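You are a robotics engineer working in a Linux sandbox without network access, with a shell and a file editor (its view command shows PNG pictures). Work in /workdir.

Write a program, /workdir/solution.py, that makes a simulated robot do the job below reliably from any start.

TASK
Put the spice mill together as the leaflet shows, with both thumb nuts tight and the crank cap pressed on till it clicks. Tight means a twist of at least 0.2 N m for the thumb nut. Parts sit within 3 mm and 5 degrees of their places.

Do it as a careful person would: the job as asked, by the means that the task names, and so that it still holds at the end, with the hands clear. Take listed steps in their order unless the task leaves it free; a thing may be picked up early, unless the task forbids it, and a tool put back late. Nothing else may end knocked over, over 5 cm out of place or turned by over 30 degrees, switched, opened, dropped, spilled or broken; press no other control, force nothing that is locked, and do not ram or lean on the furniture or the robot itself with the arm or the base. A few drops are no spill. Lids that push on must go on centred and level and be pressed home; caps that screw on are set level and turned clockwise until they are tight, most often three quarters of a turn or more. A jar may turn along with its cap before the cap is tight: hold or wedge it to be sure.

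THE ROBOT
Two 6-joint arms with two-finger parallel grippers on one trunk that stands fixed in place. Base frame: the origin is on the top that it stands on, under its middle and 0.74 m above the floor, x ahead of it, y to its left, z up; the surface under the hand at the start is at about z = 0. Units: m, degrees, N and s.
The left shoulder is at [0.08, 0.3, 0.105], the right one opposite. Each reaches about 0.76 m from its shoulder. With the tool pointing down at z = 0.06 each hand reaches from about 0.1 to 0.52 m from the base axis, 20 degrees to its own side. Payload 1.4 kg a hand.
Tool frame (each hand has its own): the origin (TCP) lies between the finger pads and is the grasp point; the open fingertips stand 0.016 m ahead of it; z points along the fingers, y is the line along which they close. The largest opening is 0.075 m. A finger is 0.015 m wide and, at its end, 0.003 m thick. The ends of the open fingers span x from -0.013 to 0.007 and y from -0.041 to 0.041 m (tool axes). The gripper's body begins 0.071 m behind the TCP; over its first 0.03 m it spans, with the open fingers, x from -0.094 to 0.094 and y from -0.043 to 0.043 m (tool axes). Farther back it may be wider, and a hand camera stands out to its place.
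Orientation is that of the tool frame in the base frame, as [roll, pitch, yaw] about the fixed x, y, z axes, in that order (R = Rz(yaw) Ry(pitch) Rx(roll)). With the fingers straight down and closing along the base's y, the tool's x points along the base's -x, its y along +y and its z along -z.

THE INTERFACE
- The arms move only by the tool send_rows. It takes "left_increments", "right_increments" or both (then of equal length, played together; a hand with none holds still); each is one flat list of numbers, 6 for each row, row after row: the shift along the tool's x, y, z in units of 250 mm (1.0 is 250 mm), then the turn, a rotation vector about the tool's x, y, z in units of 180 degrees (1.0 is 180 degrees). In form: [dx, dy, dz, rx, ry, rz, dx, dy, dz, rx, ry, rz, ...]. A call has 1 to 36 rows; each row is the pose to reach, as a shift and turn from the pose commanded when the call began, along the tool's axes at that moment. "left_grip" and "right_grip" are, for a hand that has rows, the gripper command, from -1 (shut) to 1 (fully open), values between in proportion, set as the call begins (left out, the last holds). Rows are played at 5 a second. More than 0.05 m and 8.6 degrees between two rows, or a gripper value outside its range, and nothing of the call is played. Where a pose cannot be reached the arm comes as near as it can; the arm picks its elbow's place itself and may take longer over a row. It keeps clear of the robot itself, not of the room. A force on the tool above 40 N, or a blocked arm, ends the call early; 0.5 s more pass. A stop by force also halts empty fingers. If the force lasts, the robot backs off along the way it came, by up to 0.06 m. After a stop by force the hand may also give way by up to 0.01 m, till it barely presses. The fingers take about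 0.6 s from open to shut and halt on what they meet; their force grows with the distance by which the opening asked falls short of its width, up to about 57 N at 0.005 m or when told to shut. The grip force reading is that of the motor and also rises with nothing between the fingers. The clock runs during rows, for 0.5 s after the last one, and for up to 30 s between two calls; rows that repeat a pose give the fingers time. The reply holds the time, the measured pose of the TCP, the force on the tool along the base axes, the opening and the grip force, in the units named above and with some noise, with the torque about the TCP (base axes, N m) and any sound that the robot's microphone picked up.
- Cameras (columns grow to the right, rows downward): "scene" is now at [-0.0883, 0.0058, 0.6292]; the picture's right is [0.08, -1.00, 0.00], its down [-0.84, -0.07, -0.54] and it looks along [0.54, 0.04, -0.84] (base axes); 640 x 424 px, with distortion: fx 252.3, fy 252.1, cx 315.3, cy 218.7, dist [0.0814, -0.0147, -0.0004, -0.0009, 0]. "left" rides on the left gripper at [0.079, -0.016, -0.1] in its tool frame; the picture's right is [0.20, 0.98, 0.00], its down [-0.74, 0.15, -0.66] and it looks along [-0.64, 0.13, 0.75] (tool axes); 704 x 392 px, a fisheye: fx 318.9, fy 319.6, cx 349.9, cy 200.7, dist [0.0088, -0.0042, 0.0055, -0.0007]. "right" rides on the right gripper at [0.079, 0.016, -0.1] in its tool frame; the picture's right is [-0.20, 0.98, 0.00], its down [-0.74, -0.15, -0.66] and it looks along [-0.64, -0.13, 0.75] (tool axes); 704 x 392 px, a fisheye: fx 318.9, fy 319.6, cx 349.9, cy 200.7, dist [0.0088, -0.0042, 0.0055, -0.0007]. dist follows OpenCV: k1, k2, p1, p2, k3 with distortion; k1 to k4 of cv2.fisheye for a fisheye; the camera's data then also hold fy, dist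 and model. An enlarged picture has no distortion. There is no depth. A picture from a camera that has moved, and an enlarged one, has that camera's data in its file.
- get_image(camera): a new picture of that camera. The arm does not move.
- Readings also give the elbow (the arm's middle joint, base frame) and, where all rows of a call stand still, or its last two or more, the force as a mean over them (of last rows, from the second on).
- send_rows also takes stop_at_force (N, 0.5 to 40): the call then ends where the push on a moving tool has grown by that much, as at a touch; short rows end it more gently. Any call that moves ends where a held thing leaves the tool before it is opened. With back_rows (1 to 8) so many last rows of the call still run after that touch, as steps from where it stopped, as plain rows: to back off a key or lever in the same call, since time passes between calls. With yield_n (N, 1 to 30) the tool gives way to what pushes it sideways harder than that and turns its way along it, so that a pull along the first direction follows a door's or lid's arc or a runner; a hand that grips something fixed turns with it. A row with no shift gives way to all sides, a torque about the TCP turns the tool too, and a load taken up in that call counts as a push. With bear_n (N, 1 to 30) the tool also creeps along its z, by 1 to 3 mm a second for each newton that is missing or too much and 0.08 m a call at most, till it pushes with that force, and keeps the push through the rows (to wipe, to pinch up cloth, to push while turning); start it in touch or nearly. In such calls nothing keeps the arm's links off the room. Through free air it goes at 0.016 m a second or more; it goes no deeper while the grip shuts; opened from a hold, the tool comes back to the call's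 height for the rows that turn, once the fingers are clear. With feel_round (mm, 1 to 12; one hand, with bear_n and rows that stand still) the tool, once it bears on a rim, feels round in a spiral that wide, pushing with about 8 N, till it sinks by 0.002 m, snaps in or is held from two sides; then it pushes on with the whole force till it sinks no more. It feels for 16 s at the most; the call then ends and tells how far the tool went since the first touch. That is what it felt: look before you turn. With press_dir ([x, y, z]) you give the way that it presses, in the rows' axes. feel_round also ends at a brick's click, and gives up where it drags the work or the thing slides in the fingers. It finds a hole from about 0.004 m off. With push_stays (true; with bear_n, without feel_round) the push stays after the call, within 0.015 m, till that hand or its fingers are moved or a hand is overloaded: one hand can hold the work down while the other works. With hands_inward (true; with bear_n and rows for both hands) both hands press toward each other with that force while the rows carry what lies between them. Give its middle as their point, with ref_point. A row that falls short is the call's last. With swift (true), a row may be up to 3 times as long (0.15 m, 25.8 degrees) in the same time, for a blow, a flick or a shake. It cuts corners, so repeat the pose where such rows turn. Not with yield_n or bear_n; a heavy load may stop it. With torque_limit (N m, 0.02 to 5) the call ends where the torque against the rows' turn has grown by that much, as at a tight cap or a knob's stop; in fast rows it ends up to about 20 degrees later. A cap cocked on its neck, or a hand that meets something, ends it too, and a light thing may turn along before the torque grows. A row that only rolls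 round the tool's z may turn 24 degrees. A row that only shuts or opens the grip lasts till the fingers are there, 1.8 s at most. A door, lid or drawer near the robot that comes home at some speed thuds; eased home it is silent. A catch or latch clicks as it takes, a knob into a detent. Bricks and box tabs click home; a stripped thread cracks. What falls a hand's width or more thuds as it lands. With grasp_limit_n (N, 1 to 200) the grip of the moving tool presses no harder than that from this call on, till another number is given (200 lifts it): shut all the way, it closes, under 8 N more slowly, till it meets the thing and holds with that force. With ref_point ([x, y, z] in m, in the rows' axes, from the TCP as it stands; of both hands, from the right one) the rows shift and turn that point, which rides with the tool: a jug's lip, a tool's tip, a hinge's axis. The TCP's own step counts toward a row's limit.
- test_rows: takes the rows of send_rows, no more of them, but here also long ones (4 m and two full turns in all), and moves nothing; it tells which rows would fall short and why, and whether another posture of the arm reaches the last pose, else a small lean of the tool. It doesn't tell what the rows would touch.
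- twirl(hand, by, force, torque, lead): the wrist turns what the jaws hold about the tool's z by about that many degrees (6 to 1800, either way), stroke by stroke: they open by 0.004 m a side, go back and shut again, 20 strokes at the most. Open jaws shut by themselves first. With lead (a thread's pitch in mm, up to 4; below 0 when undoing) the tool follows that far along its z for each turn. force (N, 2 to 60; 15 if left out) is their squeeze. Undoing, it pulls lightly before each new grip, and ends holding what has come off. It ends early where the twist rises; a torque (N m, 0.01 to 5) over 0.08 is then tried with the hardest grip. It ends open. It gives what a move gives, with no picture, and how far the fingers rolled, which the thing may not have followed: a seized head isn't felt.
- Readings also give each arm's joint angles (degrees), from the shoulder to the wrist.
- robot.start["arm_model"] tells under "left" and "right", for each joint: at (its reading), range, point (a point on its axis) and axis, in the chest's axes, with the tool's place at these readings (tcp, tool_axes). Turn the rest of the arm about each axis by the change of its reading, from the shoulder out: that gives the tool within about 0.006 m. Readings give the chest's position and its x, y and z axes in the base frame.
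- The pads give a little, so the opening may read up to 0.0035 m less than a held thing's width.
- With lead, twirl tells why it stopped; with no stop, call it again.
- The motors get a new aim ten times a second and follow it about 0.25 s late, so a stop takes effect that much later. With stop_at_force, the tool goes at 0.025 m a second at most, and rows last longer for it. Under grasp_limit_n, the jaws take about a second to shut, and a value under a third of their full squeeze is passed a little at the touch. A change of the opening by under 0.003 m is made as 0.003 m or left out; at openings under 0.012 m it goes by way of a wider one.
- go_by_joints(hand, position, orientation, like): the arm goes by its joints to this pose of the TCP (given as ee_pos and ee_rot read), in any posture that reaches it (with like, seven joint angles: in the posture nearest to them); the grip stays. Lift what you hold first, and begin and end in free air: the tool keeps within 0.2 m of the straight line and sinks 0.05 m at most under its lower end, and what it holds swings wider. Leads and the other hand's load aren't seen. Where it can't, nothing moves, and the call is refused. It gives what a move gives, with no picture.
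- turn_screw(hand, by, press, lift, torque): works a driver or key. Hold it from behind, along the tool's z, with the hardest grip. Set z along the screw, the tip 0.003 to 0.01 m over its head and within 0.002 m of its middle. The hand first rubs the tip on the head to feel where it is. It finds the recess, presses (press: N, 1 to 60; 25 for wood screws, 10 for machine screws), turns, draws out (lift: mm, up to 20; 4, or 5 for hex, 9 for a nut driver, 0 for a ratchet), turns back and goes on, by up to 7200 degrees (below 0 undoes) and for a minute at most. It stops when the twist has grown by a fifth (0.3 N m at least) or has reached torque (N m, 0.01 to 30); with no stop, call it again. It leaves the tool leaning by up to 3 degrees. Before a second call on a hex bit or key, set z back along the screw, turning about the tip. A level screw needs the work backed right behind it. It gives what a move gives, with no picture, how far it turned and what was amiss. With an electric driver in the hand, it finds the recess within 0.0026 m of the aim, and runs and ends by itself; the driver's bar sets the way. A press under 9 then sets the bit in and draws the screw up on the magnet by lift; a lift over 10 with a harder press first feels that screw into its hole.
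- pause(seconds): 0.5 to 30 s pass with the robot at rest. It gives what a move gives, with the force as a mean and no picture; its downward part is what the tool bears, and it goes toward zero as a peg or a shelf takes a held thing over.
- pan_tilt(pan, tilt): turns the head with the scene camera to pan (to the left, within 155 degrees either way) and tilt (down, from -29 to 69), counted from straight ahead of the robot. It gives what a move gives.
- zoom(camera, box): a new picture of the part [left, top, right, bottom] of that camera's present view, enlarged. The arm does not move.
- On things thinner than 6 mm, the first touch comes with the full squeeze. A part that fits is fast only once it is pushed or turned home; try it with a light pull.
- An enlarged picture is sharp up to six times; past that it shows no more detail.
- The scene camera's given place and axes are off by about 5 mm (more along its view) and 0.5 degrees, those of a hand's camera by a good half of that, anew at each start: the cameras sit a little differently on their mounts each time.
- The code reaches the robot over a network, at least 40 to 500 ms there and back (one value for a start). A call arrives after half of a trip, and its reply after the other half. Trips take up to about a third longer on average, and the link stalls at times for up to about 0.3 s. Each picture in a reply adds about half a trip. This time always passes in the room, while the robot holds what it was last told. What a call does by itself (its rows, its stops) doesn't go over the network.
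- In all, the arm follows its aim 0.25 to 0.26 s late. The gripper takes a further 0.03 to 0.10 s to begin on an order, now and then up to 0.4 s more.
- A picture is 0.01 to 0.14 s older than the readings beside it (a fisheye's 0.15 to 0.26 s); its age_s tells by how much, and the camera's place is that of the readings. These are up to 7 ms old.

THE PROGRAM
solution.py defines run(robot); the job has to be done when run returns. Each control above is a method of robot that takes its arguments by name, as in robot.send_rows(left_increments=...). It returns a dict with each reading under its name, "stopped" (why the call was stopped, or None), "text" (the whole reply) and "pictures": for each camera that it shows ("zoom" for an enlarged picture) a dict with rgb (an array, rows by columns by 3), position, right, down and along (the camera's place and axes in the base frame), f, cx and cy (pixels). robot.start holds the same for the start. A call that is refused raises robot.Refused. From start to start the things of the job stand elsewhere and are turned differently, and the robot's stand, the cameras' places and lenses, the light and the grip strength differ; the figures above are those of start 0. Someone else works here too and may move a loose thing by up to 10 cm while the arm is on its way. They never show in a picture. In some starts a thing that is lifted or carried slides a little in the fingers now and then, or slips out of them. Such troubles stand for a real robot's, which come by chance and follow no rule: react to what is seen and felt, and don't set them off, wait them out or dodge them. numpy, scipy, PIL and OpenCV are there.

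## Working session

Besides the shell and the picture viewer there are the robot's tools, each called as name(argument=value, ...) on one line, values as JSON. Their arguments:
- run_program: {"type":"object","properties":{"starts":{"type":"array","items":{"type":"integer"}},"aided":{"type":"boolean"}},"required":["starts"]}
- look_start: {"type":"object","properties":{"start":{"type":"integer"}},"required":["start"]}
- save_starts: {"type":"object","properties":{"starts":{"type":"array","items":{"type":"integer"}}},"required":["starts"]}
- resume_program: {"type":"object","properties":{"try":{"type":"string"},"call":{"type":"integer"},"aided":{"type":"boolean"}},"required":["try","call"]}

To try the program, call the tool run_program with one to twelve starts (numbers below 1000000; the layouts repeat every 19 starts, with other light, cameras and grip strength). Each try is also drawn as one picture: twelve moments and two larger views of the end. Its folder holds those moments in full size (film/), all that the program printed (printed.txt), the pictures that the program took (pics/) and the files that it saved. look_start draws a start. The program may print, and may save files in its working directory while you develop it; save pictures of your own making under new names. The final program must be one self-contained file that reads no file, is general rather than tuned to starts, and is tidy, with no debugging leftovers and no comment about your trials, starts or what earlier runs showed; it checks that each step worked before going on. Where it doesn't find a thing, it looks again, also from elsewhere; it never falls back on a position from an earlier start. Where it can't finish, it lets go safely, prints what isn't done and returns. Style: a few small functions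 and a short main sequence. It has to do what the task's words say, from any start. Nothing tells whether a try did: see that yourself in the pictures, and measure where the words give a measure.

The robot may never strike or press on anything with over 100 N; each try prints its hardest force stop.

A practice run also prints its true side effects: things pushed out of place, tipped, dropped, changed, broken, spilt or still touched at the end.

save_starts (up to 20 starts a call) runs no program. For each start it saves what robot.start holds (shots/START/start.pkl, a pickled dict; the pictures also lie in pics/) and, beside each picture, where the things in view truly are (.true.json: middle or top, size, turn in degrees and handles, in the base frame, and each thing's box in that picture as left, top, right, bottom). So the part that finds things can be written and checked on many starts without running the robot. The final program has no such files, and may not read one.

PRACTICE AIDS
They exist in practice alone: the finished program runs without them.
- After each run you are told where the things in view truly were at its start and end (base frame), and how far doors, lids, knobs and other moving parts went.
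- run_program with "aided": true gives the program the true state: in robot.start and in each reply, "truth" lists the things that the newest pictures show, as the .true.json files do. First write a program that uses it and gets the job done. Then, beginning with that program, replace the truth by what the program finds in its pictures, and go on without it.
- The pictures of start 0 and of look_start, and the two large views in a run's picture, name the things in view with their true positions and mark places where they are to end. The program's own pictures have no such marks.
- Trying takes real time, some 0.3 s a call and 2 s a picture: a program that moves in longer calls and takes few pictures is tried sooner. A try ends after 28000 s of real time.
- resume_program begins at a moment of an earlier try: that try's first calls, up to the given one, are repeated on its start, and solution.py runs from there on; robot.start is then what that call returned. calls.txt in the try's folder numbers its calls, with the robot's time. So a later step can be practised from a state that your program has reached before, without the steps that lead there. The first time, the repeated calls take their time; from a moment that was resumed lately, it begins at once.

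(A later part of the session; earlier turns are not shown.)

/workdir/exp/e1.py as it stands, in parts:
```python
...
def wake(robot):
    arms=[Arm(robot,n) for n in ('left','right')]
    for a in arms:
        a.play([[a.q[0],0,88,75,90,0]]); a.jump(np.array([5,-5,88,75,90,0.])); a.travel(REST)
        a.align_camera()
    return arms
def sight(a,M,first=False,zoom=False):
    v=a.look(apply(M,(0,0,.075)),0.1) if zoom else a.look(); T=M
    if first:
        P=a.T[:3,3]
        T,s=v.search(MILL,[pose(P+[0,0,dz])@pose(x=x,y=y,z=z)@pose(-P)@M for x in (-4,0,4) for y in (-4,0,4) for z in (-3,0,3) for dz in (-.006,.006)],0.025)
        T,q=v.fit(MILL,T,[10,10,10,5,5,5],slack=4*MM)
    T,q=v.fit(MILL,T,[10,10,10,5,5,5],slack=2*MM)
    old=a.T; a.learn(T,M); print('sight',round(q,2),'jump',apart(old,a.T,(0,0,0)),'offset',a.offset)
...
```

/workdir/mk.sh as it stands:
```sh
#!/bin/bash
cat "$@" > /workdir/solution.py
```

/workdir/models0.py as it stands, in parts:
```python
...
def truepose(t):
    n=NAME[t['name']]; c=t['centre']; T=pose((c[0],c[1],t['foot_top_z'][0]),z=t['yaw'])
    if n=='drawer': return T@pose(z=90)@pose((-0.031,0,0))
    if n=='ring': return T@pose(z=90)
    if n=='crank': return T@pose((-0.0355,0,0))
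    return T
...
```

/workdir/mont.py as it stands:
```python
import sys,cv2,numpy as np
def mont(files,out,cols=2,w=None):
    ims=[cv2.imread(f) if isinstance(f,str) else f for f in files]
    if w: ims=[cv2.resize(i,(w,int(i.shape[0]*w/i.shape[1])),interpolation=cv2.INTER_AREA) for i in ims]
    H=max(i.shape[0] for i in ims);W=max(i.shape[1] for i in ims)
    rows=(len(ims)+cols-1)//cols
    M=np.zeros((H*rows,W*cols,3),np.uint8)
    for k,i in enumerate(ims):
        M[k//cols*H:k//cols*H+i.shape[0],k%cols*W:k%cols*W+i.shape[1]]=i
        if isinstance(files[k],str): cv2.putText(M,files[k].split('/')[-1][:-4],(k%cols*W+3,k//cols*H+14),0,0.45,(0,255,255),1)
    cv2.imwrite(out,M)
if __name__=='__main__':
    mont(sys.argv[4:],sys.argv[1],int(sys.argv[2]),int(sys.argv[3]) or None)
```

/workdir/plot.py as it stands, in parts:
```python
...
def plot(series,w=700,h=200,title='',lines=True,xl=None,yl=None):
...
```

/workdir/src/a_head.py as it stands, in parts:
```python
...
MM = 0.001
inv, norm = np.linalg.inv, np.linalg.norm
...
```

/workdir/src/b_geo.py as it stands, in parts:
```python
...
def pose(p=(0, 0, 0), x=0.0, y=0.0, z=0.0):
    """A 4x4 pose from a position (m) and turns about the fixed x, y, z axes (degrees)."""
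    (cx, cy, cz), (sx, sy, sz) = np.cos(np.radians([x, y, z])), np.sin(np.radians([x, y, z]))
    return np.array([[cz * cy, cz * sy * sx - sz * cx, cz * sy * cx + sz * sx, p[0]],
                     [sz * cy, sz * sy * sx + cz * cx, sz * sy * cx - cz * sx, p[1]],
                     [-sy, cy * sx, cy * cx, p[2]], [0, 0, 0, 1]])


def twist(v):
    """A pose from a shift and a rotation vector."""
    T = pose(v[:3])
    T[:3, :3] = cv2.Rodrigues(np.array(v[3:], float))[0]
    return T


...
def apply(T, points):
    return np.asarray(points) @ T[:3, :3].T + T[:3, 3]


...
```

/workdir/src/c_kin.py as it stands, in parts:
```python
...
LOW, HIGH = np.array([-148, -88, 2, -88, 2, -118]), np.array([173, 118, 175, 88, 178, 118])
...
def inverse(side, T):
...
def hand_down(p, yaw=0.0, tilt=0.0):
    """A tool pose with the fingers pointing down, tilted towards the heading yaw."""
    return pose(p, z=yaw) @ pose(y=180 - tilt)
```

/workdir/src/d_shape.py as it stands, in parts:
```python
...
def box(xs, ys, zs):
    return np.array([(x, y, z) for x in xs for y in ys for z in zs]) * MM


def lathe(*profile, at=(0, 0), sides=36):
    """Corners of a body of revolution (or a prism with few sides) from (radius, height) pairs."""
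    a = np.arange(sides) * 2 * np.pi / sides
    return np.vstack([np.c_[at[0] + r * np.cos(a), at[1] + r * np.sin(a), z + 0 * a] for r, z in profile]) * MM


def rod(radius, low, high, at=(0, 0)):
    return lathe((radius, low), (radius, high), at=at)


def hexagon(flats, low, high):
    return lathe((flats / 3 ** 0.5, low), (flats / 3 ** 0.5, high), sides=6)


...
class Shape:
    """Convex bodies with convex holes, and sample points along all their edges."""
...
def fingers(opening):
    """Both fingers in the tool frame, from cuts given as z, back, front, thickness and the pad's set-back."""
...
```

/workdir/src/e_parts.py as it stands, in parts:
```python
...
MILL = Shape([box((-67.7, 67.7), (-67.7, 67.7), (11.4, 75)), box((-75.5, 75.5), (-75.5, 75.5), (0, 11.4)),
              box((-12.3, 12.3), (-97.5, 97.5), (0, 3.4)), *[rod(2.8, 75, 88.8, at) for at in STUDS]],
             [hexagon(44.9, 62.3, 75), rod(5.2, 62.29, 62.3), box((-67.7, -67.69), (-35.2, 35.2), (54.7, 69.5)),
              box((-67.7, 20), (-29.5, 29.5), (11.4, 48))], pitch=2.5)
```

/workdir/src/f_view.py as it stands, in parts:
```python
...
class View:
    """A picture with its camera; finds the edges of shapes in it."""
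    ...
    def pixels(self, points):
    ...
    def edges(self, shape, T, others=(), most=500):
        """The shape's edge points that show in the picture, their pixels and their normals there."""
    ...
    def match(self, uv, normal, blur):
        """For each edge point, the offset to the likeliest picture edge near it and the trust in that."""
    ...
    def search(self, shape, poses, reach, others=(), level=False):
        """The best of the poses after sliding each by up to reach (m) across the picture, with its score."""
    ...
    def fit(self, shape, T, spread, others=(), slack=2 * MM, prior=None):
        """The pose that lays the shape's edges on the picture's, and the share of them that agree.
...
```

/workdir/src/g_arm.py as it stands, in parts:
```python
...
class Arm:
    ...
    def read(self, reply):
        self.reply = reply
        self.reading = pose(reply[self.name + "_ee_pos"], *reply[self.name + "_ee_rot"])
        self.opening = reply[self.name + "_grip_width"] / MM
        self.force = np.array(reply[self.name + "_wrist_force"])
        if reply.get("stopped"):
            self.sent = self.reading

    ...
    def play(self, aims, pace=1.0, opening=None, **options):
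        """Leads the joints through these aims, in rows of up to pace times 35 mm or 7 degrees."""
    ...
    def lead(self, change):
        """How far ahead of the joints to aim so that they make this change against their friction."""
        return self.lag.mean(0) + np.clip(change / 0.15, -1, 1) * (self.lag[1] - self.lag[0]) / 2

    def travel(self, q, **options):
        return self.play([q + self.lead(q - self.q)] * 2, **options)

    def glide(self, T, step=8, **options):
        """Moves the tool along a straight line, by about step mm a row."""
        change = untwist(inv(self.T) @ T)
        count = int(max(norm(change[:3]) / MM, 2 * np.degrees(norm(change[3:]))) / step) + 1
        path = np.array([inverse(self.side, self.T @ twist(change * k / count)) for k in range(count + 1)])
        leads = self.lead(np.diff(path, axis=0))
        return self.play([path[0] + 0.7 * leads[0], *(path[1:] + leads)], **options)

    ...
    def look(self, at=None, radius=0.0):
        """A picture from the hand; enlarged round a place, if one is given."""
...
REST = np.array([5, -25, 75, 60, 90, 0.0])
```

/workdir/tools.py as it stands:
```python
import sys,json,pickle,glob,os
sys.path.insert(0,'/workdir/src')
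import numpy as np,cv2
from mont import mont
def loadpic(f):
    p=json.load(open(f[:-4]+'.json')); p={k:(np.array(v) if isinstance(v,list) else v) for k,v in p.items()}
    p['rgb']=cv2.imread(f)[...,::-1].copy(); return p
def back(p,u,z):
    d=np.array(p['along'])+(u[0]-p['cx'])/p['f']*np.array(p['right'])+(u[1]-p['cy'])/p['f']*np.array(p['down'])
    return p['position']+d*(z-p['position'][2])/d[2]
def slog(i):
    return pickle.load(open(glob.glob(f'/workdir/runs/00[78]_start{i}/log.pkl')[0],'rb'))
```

```bash
cd /workdir && ls runs/016_start3/pics | grep png | head -12; rm tmp/a.png; python3 mont.py tmp/a.png 2 0 $(ls runs/016_start3/pics/*zoom.png | tail -2) $(ls runs/016_start3/pics/*left.png | sed -n '5p;9p')
```

```text
000_left.png
000_right.png
000_scene.png
005_zoom.png
010_zoom.png
014_left.png
015_left.png
016_zoom.png
019_left.png
030_left.png
032_left.png
034_left.png
```

View /workdir/tmp/a.png

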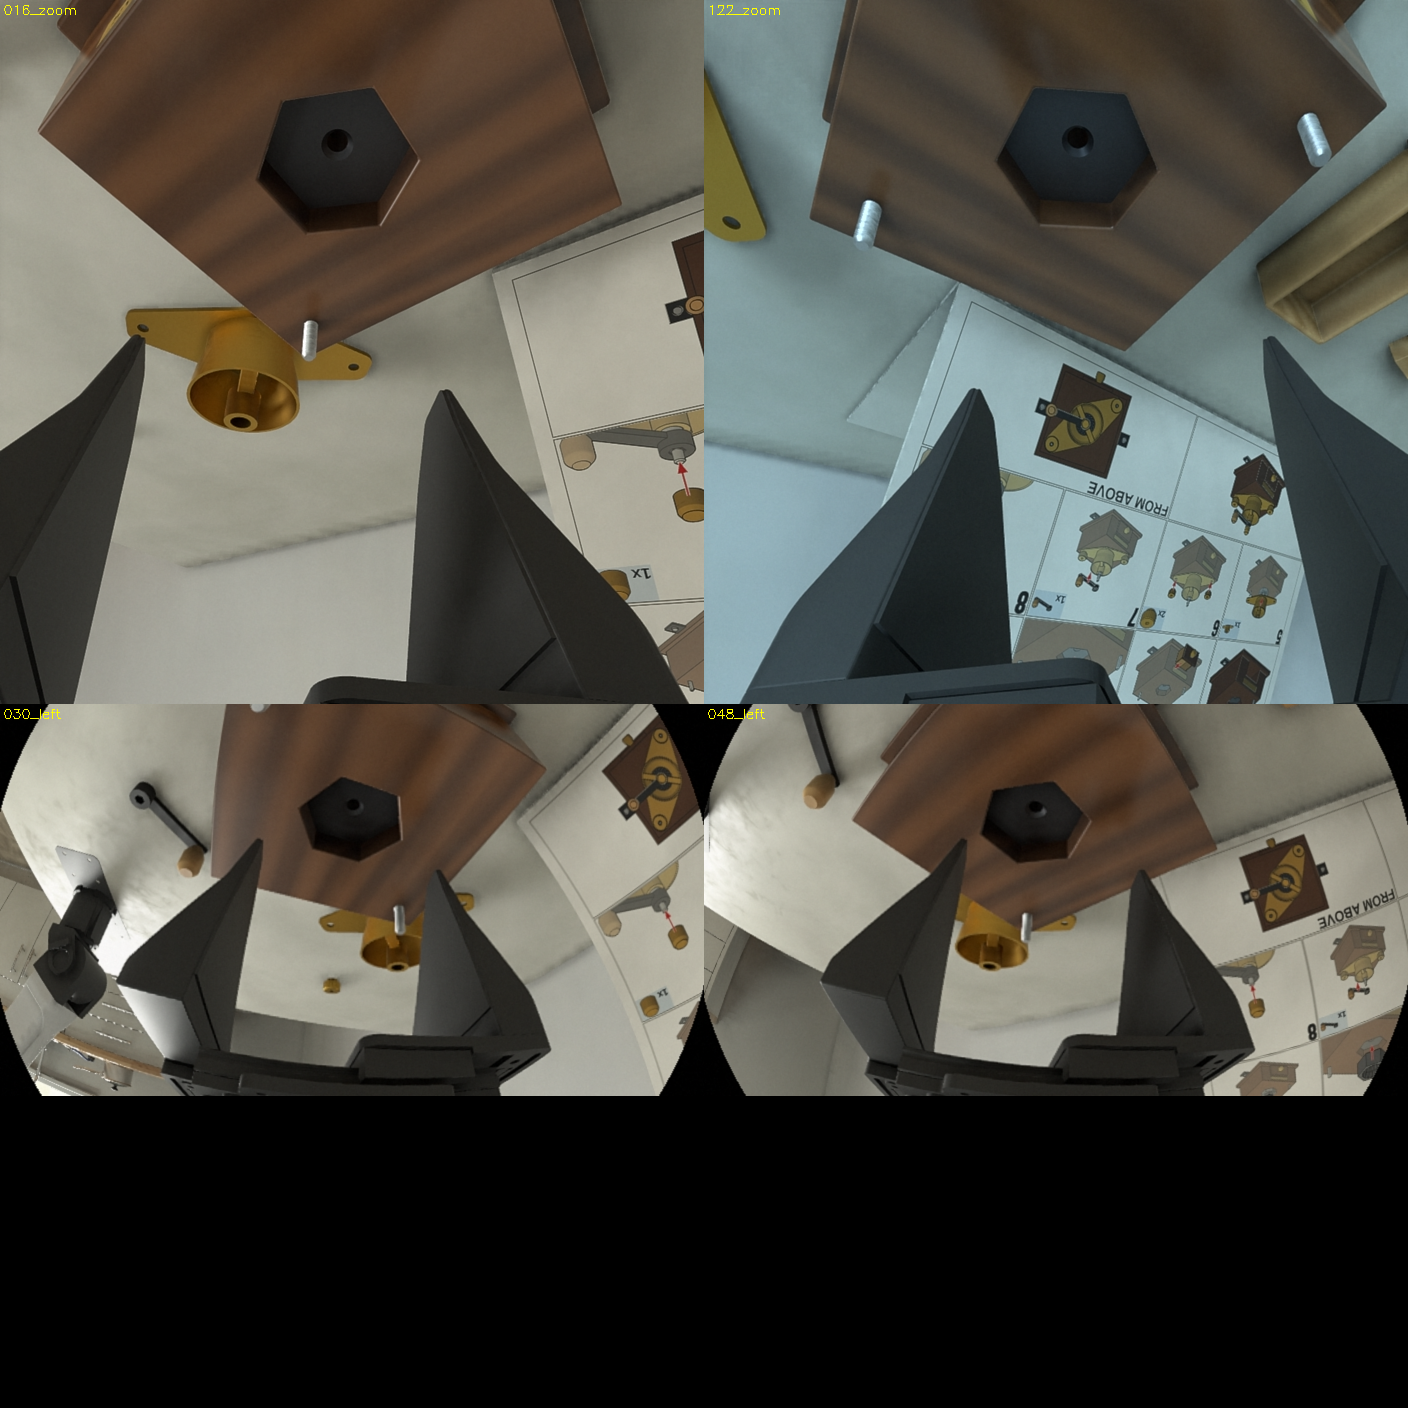

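```bash
cd /workdir && python3 - <<'E'
s=open('exp/e1.py').read()
open('exp/common.py','w').write(s[:s.index('def run')])
E
cat > exp/e2.py <<'E'
def run(robot):
    L,R=wake(robot); rng=np.random.default_rng(0)
    M=pose((0.3255,-0.02,0)); log=[]; pics=[]
    for a in (L,R):
        az=np.degrees(np.arctan2(M[1,3]-0.3*a.side,M[0,3]-0.06))
        a.travel(inverse(a.side,hand_down((.3255,-.02,.2),az,25)))
        a.travel(inverse(a.side,hand_down((.3255,-.02,.15),az,15)))
        sight(a,M,True); sight(a,M)
        if a is L:
          a.glide(hand_down((.3255,-.02,.125),az,10)); sight(a,M); q0=a.q
          for j in range(6):
            for d in [.5,1,1.5,1.25,1,.75,.5,.25,0,-.5,-1,-.75,-.5,-.25,0,.25,.5]:
                w=np.eye(6)[j]*np.sign(d-last if d!=.5 or log and log[-1][0]==j else 1); last=d
                aim=a.q+a.lead(w); aim[j]=q0[j]+d+a.lead(w)[j]
                a.play([(aim+a.aim)/2,aim,aim]); v=a.look(); T,q=v.fit(MILL,M,[10,10,10,5,5,5],slack=2*MM);T,q=v.fit(MILL,T,[10,10,10,5,5,5],slack=1*MM)
                log.append((j,aim-a.offset,np.array(a.reply[a.name+'_joint angles'])[[0,1,3,4,5,6]],a.q-a.offset,inverse(a.side,M@inv(T)@a.T),q))
        k=0
        while k<8:
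            T=hand_down([.3255,-.02,rng.uniform(.115,.15)],az+rng.uniform(-90,90),rng.uniform(-5,20))@pose((rng.uniform(-.03,.0),rng.uniform(-.02,.02),0),x=rng.uniform(-10,10))
            q=inverse(a.side,T)
            if (q<LOW+5).any() or (q>HIGH-5).any() or T[2,3]<.115: continue
            k+=1; a.glide(T,step=20); a.play([a.aim]); sight(a,M); v=a.look(apply(M,(0,0,.075)),0.1); pics.append((v.data,v.T,a.T,a.opening))
        a.glide(hand_down((.3255,-.02,.2),az,25)); a.travel(REST)
    pickle.dump((log,pics),open('log.pkl','wb'))
E
./mk.sh src/[a-g]_*.py exp/common.py exp/e2.py
```

```text
(no output)
```

run_program(starts=[4,13], aided=true)

```text
start 4: the program ran to its end; ended at 272 s after 290 calls; force stops 0; side effects: none; picture: runs/017_start4/film.png
truly, at the start (base frame, m): mill drawer middle [0.196, 0.217, 0.02], turned -65.0 degrees; ring burr middle [0.447, 0.143, 0.013], turned 158.0 degrees; burr spindle middle [0.33, 0.256, 0.063], turned -126.0 degrees; brass hopper middle [0.431, -0.231, 0.032], turned -36.0 degrees; mill crank middle [0.103, -0.04, 0.016], turned -81.0 degrees; thumb nut middle [0.461, 0.038, 0.009], turned 178.0 degrees; thumb nut middle [0.229, -0.282, 0.009], turned -41.0 degrees; crank cap middle [0.471, 0.28, 0.009], turned 76.0 degrees; spindle block middle [0.33, 0.256, 0.008], turned -126.0 degrees; leaflet middle [0.629, 0.18, 0.133], turned -90.0 degrees
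truly, at the end (base frame, m): mill drawer middle [0.196, 0.217, 0.02], turned -65.0 degrees; ring burr middle [0.447, 0.143, 0.013], turned 158.0 degrees; burr spindle middle [0.33, 0.256, 0.063], turned -126.0 degrees; brass hopper middle [0.431, -0.231, 0.032], turned -36.0 degrees; mill crank middle [0.103, -0.04, 0.016], turned -81.0 degrees; thumb nut middle [0.461, 0.038, 0.009], turned 178.0 degrees; thumb nut middle [0.229, -0.282, 0.009], turned -41.0 degrees; crank cap middle [0.471, 0.28, 0.009], turned 76.0 degrees; spindle block middle [0.33, 0.256, 0.008], turned -126.0 degrees
mount left [-0.  0. -0. -0.  0. -0.] 0.5116713944690034
mount right [-0.    0.   -0.01  0.    0.    0.  ] 0.49883383684458854
sight 0.79 jump [-0.4  13.82 -6.75  2.67  3.29  3.23] offset [-1.56  1.6  -1.05  3.61 -0.41  1.79]
sight 0.82 jump [ 0.17  0.24  0.06  0.26  0.1  -0.03] offset [-1.56  1.92 -1.56  4.06 -0.32  1.75]
sight 0.82 jump [ 2.74  2.33  0.85  0.03  0.9  -0.05] offset [-2.31  2.76 -3.1   5.38 -1.11  1.09]
sight 0.87 jump [-2.77 -0.38 -2.35  0.53  0.48 -0.54] offset [-1.99  3.1  -3.17  5.85 -1.18  0.86]
sight 0.62 jump [ 0.44  1.49 -0.83  1.19 -0.32  1.33] offset [-1.76  3.92 -4.11  6.8   0.    2.23]
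sight 0.82 jump [ 0.39 -1.88  2.63 -1.7  -0.75 -1.5 ] offset [-1.98  2.83 -2.8   4.89 -1.08  0.68]
sight 0.84 jump [ 1.74  2.03 -0.74 -0.09 -0.04  0.37] offset [-2.37  2.63 -2.33  4.53 -1.12  0.67]
sight 0.88 jump [-1.16  0.18  2.63  0.37 -0.03  0.41] offset [-2.17  2.98 -3.57  5.61 -0.73  1.21]
sight 0.84 jump [-0.31  0.92 -2.81 -0.17  0.56 -0.31] offset [-2.44  2.87 -2.74  5.08 -1.38  0.76]
sight 0.87 jump [-1.31 -1.1  -0.91  0.65 -0.83 -0.37] offset [-1.76  2.69 -2.51  4.81 -0.31  0.93]
sight 0.85 jump [ 1.48 -0.37  2.49 -0.24 -0.36  0.32] offset [-1.83  2.62 -2.95  4.89 -0.21  1.17]
sight 0.81 jump [ 3.33 -2.29  0.03 -1.77 -1.14  1.09] offset [ 0.32  0.67 -0.96  0.77  1.78 -1.26]
sight 0.82 jump [-0.21 -0.15  0.06 -0.05  0.05 -0.01] offset [ 0.32  0.7  -1.01  0.87  1.78 -1.25]
sight 0.85 jump [-0.95  0.59  0.1  -0.16  0.01  0.16] offset [ 0.52  0.79 -1.19  1.08  1.89 -1.25]
sight 0.84 jump [-1.27  0.65 -1.31  0.05 -0.05  0.19] offset [ 0.72  0.6  -0.62  0.63  1.89 -1.25]
sight 0.49 jump [-1.21  2.64  1.33 -2.5   0.61 -0.34] offset [ 1.64  3.84 -6.16  5.07  3.44 -0.23]
sight 0.37 jump [-1.01 -1.02 -1.8  -0.96  0.15 -0.87] offset [ 1.82  4.61 -6.78  5.91  3.92  0.81]
sight 0.89 jump [-0.12 -2.68 -0.1   2.78 -0.9   1.27] offset [ 0.86  1.09 -1.52  1.17  2.11 -1.18]
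sight 0.82 jump [ 2.12 -4.27 -0.16 -0.24  0.36 -0.69] offset [ 0.18  1.08 -1.52  1.59  1.99 -1.16]
sight 0.84 jump [-0.22  0.98 -1.15  0.34  0.31  0.43] offset [ 0.09  1.11 -1.32  1.34  1.45 -1.58]
sight 0.82 jump [-1.12  1.74  1.64 -0.11 -0.43 -0.16] offset [ 0.53  1.11 -1.67  1.41  1.89 -0.99]

start 13: the program ran to its end; ended at 371 s after 290 calls; force stops 0; side effects: none; picture: runs/017_start13/film.png
truly, at the start (base frame, m): mill drawer middle [0.21, 0.156, 0.02], turned 157.0 degrees; ring burr middle [0.314, 0.148, 0.013], turned -114.0 degrees; burr spindle middle [0.426, 0.208, 0.063], turned -59.0 degrees; brass hopper middle [0.516, -0.315, 0.032], turned -117.0 degrees; mill crank middle [0.338, -0.304, 0.016], turned 160.0 degrees; thumb nut middle [0.129, -0.044, 0.009], turned 159.0 degrees; thumb nut middle [0.389, -0.232, 0.009], turned 159.0 degrees; crank cap middle [0.354, 0.222, 0.009], turned 44.0 degrees; spindle block middle [0.426, 0.208, 0.008], turned -59.0 degrees; leaflet middle [0.617, 0.177, 0.133], turned -92.0 degrees
truly, at the end (base frame, m): mill drawer middle [0.21, 0.156, 0.02], turned 157.0 degrees; ring burr middle [0.314, 0.148, 0.013], turned -114.0 degrees; burr spindle middle [0.426, 0.208, 0.063], turned -59.0 degrees; brass hopper middle [0.516, -0.315, 0.032], turned -117.0 degrees; mill crank middle [0.338, -0.304, 0.016], turned 160.0 degrees; thumb nut middle [0.129, -0.044, 0.009], turned 159.0 degrees; thumb nut middle [0.389, -0.232, 0.009], turned 159.0 degrees; crank cap middle [0.354, 0.222, 0.009], turned 44.0 degrees
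mount left [-0.    0.    0.    0.   -0.   -0.01] 0.5563283652927412
mount right [ 0.  0. -0. -0.  0.  0.] 0.5461156350090618
sight 0.82 jump [-10.78 -12.62   5.19  -3.74  -2.09   0.41] offset [ 1.98 -3.97  5.26 -5.53  0.02  2.49]
sight 0.81 jump [-0.1   0.32  0.    0.06  0.02 -0.02] offset [ 1.97 -3.99  5.28 -5.47  0.03  2.46]
sight 0.76 jump [-0.57  1.27 -3.11 -0.23 -0.57  0.41] offset [ 2.02 -5.22  7.96 -7.45  0.4   2.87]
sight 0.33 jump [ 0.47 -1.85 -2.68  0.61 -0.91 -0.68] offset [ 2.59 -4.99  8.19 -8.    1.4   2.43]
sight 0.36 jump [-1.48  3.08  3.76 -0.55 -0.26  0.9 ] offset [ 2.5  -6.25  9.21 -8.36  1.47  3.25]
sight 0.83 jump [ 3.81  1.62  2.82 -0.55  2.03 -0.52] offset [ 1.26 -4.35  5.91 -5.77 -0.51  1.77]
sight 0.84 jump [ 0.76 -1.35  1.21  0.35 -0.24  0.17] offset [ 1.51 -3.87  4.89 -5.13 -0.02  2.09]
sight 0.8 jump [-0.7   2.07 -4.3  -0.5  -0.53  0.34] offset [ 1.42 -6.16  9.73 -8.44  0.1   2.32]
sight 0.85 jump [ 0.66 -3.47  1.79  0.57  0.98 -0.05] offset [ 1.5  -3.79  5.51 -5.51 -0.27  2.42]
sight 0.83 jump [-0.08  0.43  2.94 -0.5  -1.32 -0.52] offset [ 1.64 -4.97  6.5  -6.6   0.14  1.97]
sight 0.83 jump [-0.02  2.56 -2.24 -0.16  0.85  0.46] offset [ 1.11 -5.09  7.29 -6.75 -0.55  2.  ]
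sight 0.83 jump [ 2.31 -5.52 -0.73 -1.02  1.    2.9 ] offset [-0.82  0.93 -1.24  1.76 -0.95 -3.6 ]
sight 0.83 jump [-0.12  0.13  0.   -0.01  0.01  0.09] offset [-0.79  0.95 -1.26  1.78 -0.97 -3.65]
sight 0.87 jump [-1.29  0.42  0.45 -0.4   0.34  0.61] offset [-0.62  1.5  -2.25  2.81 -1.06 -4.09]
sight 0.82 jump [-0.65  0.41 -1.78  0.23  0.24  0.26] offset [-0.66  1.47 -1.78  2.41 -1.48 -4.27]
sight 0.49 jump [ 0.29 -1.79  1.94 -0.24 -0.16 -0.4 ] offset [-0.77  1.32 -2.04  2.85 -1.15 -4.02]
sight 0.78 jump [ 1.67 -0.74 -3.16  0.7   0.58 -0.27] offset [-1.39  1.17 -1.3   1.99 -2.05 -4.32]
sight 0.87 jump [-0.76  3.92  0.92 -0.81 -0.19  0.37] offset [-0.59  2.32 -3.21  3.25 -1.28 -3.99]
sight 0.78 jump [ 0.98 -4.3  -0.02  0.24 -0.22 -0.38] offset [-1.1   1.36 -1.85  2.56 -1.28 -4.12]
sight 0.82 jump [-0.35  0.45 -1.08  0.15  0.25  0.23] offset [-1.15  1.39 -1.67  2.42 -1.62 -4.35]
sight 0.8 jump [-0.86  2.    1.82  0.02 -0.46  0.14] offset [-0.73  1.36 -2.01  2.44 -1.26 -4.09]
```

```bash
cd /workdir && cat > tmp/v.py <<'E'
import sys; sys.path.insert(0,'/workdir')
from tools import *; from plot import plot
ims=[]
for st in (4,13):
    log,pics=pickle.load(open(f'runs/017_start{st}/log.pkl','rb'))
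    J,A,Q,Qe,Qt,q=map(np.array,zip(*log))
    print('ee vs joints',(Qe-Q).mean(0).round(2),(Qe-Q).std(0).round(2),q.mean())
    print('still joints noise',[np.diff(Q[J==(j+1)%6 if j<5 else J==0][:,j]).std().round(3) for j in range(6)])
    for j in range(6):
        k=J==j; ims.append(plot([(Q[k,j]-Q[k,j].mean(),Qt[k,j]-Q[k,j]-(Qt[k,j]-Q[k,j]).mean())],300,250,f'{st} j{j}',yl=(-.8,.8)))
mont(ims,'tmp/a.png',6)
E
rm tmp/a.png; python3 tmp/v.py
```

```text
ee vs joints [-0.    0.   -0.03  0.03 -0.   -0.  ] [0.04 0.06 0.09 0.07 0.05 0.04] 0.7967508905294561
still joints noise [np.float64(0.071), np.float64(0.056), np.float64(0.043), np.float64(0.05), np.float64(0.0), np.float64(0.0)]
ee vs joints [-0.    0.   -0.02  0.01  0.01 -0.01] [0.03 0.06 0.11 0.07 0.04 0.04] 0.7554485668536213
still joints noise [np.float64(0.079), np.float64(0.075), np.float64(0.088), np.float64(0.061), np.float64(0.024), np.float64(0.024)]
```

View /workdir/tmp/a.png

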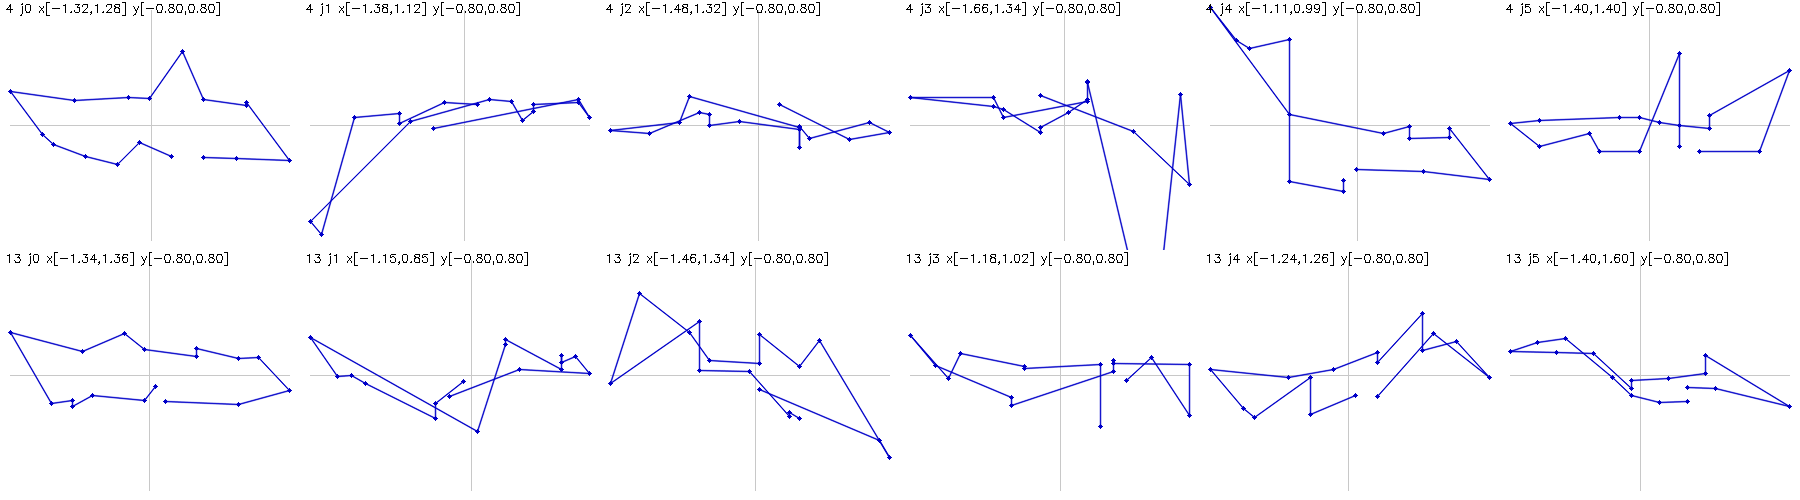

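```bash
cd /workdir && cat > dev.py <<'E'
import sys; sys.path.insert(0,'/workdir')
from tools import *
import time
DEBUG=False
for f in sorted(glob.glob('/workdir/src/[a-g]_*.py')): exec(open(f).read())
np.set_printoptions(precision=2,suppress=True,linewidth=180)
def draw(v,shape,T,others=(),im=None,s=1,col=(0,255,0)):
    if im is None: im=cv2.resize(v.rgb[...,::-1],None,fx=s,fy=s,interpolation=cv2.INTER_CUBIC).copy()
    p,uv,n=v.edges(shape,T,others,most=3000)
    if len(uv):
      o,t=v.match(uv,n,1.5)
      for u,tt in zip(uv,t): cv2.circle(im,tuple(int(x) for x in ((u+.5)*s-.5)*16),int(16*1.0),col if tt>.3 else (0,0,255),-1,cv2.LINE_AA,4)
    return im
NAME={'mill drawer':'drawer','ring burr':'ring','burr spindle':'spindle','brass hopper':'hopper','mill crank':'crank','thumb nut':'nut','crank cap':'cap'}
def truepose(t):
    n=NAME[t['name']]; c=t['centre']; T=pose((c[0],c[1],t['foot_top_z'][0]),z=t['yaw'])
    if n=='drawer': return T@pose(z=90)@pose((-0.031,0,0))
    if n=='ring': return T@pose(z=90)
    if n=='crank': return T@pose((-0.0355,0,0))
    return T
E
cat > pm.py <<'E'
from dev import *
from scipy.spatial import cKDTree
D={}
D['mill']=dict(w=67.7,h=75,pw=75.5,ph=11.4,s=51,sr=2.9,s1=86.5,s2=2,st=89,af=45,fl=62.3,hr=5.2,h2=3.4,hz=59.5,lw=35.2,l0=54.7,l1=69.5,sw=29.5,sh=48,bw=12.3,bl=97.5,bh=3.4)
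def mill(w,h,pw,ph,s,sr,s1,s2,st,af,fl,hr,h2,hz,lw,l0,l1,sw,sh,bw,bl,bh):
    return Shape([box((-w,w),(-w,w),(ph,h)),box((-pw,pw),(-pw,pw),(0,ph)),*[lathe((sr,h),(sr,s1),(s2,st),at=a,sides=20) for a in ((s,-s),(-s,s))],box((-bw,bw),(-bl,bl),(0,bh))],
      [hexagon(af,fl,h),rod(hr,fl-.01,fl),box((-w,-w+.01),(-lw,lw),(l0,l1)),box((-w,20),(-sw,sw),(ph,sh))],pitch=2.5)
D['drawer']=dict(l=88.5,w=27.3,h=32,t=3.3,f=2.3,pt=6,pw=32,ph=39.5,kz=19.8,k0=5.2,k1=8.9,k2=13.9,kl=18.1)
def drawer(l,w,h,t,f,pt,pw,ph,kz,k0,k1,k2,kl):
    return Shape([box((0,l),(-w,w),(0,h)),box((-pt,0),(-pw,pw),(0,ph)),apply(pose((-pt*MM,0,kz*MM),y=-90),lathe((k0,0),(k1,k2),(k1-2,kl)))],[box((t,l-t),(t-w,w-t),(f,h))],pitch=2)
D['ring']=dict(af=44.1,h=25.5,r=17.7)
def ring(af,h,r): return Shape([hexagon(af,0,h)],[rod(r,h-.01,h)])
D['spindle']=dict(cr=12.1,ct=32.7,ctr=6.9,sr=6,sh=90.4,af=8,hh=100.6,tr=3.3,th=109)
def spindle(cr,ct,ctr,sr,sh,af,hh,tr,th): return Shape([lathe((cr,8),(ctr,ct)),rod(sr,ct,sh),hexagon(af,sh,hh),rod(tr,hh,th)],pitch=1)
D['hopper']=dict(s=72.1,el=84,ew=8.5,ml=10,mw=35,ft=2.5,hr=3.6,c0=30,c1=34,ch=48,ci=32,ur=10.6,u0=40,u1=62.7,br=6.3,bw=4,bz=48)
def hopper(s,el,ew,ml,mw,ft,hr,c0,c1,ch,ci,ur,u0,u1,br,bw,bz):
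    return Shape([np.vstack([box((-el,el),(-ew,ew),(0,ft)),box((-ml,ml),(-mw,mw),(0,ft))]),lathe((c0,ft),(c1,ch)),rod(ur,ch-.5,u1)],
       [rod(hr,0,ft,(s,0)),rod(hr,0,ft,(-s,0)),rod(br,u1-.01,u1),rod(ci,ch-.01,ch)],pitch=2)
D['crank']=dict(hr=9.9,hh=10.7,af=8.4,aw=5.9,a0=0.3,a1=4,al=74.5,kx=70,k0=6,k1=10.4,kz1=13,kz2=27,k3=7,kh=32)
def crank(hr,hh,af,aw,a0,a1,al,kx,k0,k1,kz1,kz2,k3,kh):
    return Shape([rod(hr,0,hh),box((0,al),(-aw,aw),(a0,a1)),lathe((k0,a1),(k1,kz1),(k1,kz2),(k3,kh),at=(kx,0))],[hexagon(af,hh-.01,hh)],pitch=1)
D['nut']=dict(r=12.3,h1=16,r2=11.5,h=17,hr=3.1,z0=3.1)
def nut(r,h1,r2,h,hr,z0): return Shape([lathe((r,z0),(r,h1),(r2,h)),rod(7,0,z0)],[rod(hr,h-.01,h)],pitch=1)
D['cap']=dict(r=8.8,h1=11,r2=7.6,h2=14.5,r3=4.5,h3=17.1,h=18)
def cap(r,h1,r2,h2,r3,h3,h): return Shape([lathe((r,0),(r,h1),(r2,h2),(r3,h3),(.5,h))],pitch=1)
if os.path.exists('/workdir/dims2.json'):
    for k,v in json.load(open('/workdir/dims2.json')).items(): D[k].update({a:b for a,b in v.items() if a in D[k]})
def build(n,d=None): return globals()[n](**(d or D[n]))
def bundle(n,inst,iters=5,fixed=(),blurs=(4,3,2,1.5,1.5),sd=1.5):
    keys=[k for k in D[n] if k not in fixed]
    for it in range(iters):
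        sh=build(n); alt=[build(n,{**D[n],k:D[n][k]+0.02}) for k in keys]
        tree=lambda s: cKDTree(np.c_[s.edges[:,:3],0.003*abs(s.edges[:,3:6])])
        trees=[tree(a) for a in alt]
        H=np.eye(len(keys))/sd**2; g=np.zeros(len(keys)); Q=[]
        for I in inst:
            v=I['v']; I['T'],q=v.fit(sh,I['T'],I['spread'],I.get('others',()),slack=.7*MM if it else 1.5*MM,prior=I.get('prior')); T=I['T']; Q.append(q); I['q']=q
            p,uv,nr=v.edges(sh,T,I.get('others',()),most=5000)
            if len(p)<20 or q<0.3: continue
            al=sh.edges[cKDTree(sh.edges[:,:3]).query(p)[1],3:6]
            b=blurs[min(it,len(blurs)-1)]*I.get('b',1); o,t=v.match(uv,nr,b)
            Jp=np.array([((v.pixels(apply(T@twist(d*1e-5),p))-uv)*nr).sum(1) for d in np.eye(6)]).T/1e-5
            Jd=[]
            for a,tr in zip(alt,trees):
                d,i=tr.query(np.c_[p,0.003*abs(al)]); dp=a.edges[i,:3]-p; dp-=al*(dp*al).sum(1,keepdims=True); dp[norm(dp,axis=1)>6e-5]=0
                Jd.append(((v.pixels(apply(T,p+dp))-uv)*nr).sum(1)/0.02)
            Jd=np.array(Jd).T; w=t/(1+(o/b)**2)/I.get('b',1)**2
            A=Jp.T@(Jp*w[:,None])+np.diag(1/(np.array(I['spread'])*np.repeat([MM,np.pi/180],3)+1e-7)**2); Bm=Jp.T@(Jd*w[:,None])
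            H+=Jd.T@(Jd*w[:,None])-Bm.T@np.linalg.solve(A,Bm); g+=Jd.T@(w*o)-Bm.T@np.linalg.solve(A,Jp.T@(w*o))
        st=np.clip(np.linalg.solve(H,g)*1.3,-1.5,1.5)
        for k,s in zip(keys,st): D[n][k]=round(float(D[n][k]+s),3)
    print(n,len(inst),'q',np.round(np.mean(Q),3),{k:round(x,2) for k,x in D[n].items()},'last',abs(st).max().round(2))
    json.dump(D,open('dims2.json','w'))
E
cat > tmp/bm.py <<'E'
import sys; sys.path.insert(0,'/workdir')
from pm import *
M=pose((0.3255,-0.02,0)); inst=[]; sh=build('mill')
for st in (4,13):
    log,pics=pickle.load(open(f'runs/017_start{st}/log.pkl','rb'))
    for pic,C,T,w in pics:
        v=View(pic,C,[(fingers(round(w)),T)]); U,s=v.search(sh,[M],0.008); U,q=v.fit(sh,U,[10]*3+[5]*3,slack=4*MM); U,q=v.fit(sh,U,[10]*3+[5]*3,slack=1*MM); print(round(q,2),end=' ')
        if q>.65: inst.append(dict(v=v,T=U,spread=[10]*3+[5]*3))
bundle('mill',inst,fixed=('s','h','h2','hz'),iters=7)
sh=build('mill'); mont([draw(I['v'],sh,I['T']) for I in inst[2::8]],'tmp/a.png',2)
E
rm tmp/a.png; time python3 tmp/bm.py
```

```text
0.86 0.85 0.77 0.85 0.89 0.8 0.89 0.84 0.85 0.84 0.85 0.58 0.89 0.86 0.84 0.86 0.82 0.78 0.81 0.86 0.82 0.74 0.84 0.81 0.84 0.82 0.83 0.79 0.86 0.83 0.83 0.84 mill 31 q 0.846 {'w': 67.78, 'h': 75, 'pw': 75.76, 'ph': 10.49, 's': 51, 'sr': 2.97, 's1': 90.65, 's2': -1.12, 'st': 92.97, 'af': 45.32, 'fl': 61.85, 'hr': 5.3, 'h2': 3.4, 'hz': 59.5, 'lw': 35.75, 'l0': 52.15, 'l1': 66.77, 'sw': 29.71, 'sh': 46.93, 'bw': 11.96, 'bl': 97.54, 'bh': 3.92} last 0.59
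real	0m45.455s
user	0m43.356s
sys	0m1.180s
```

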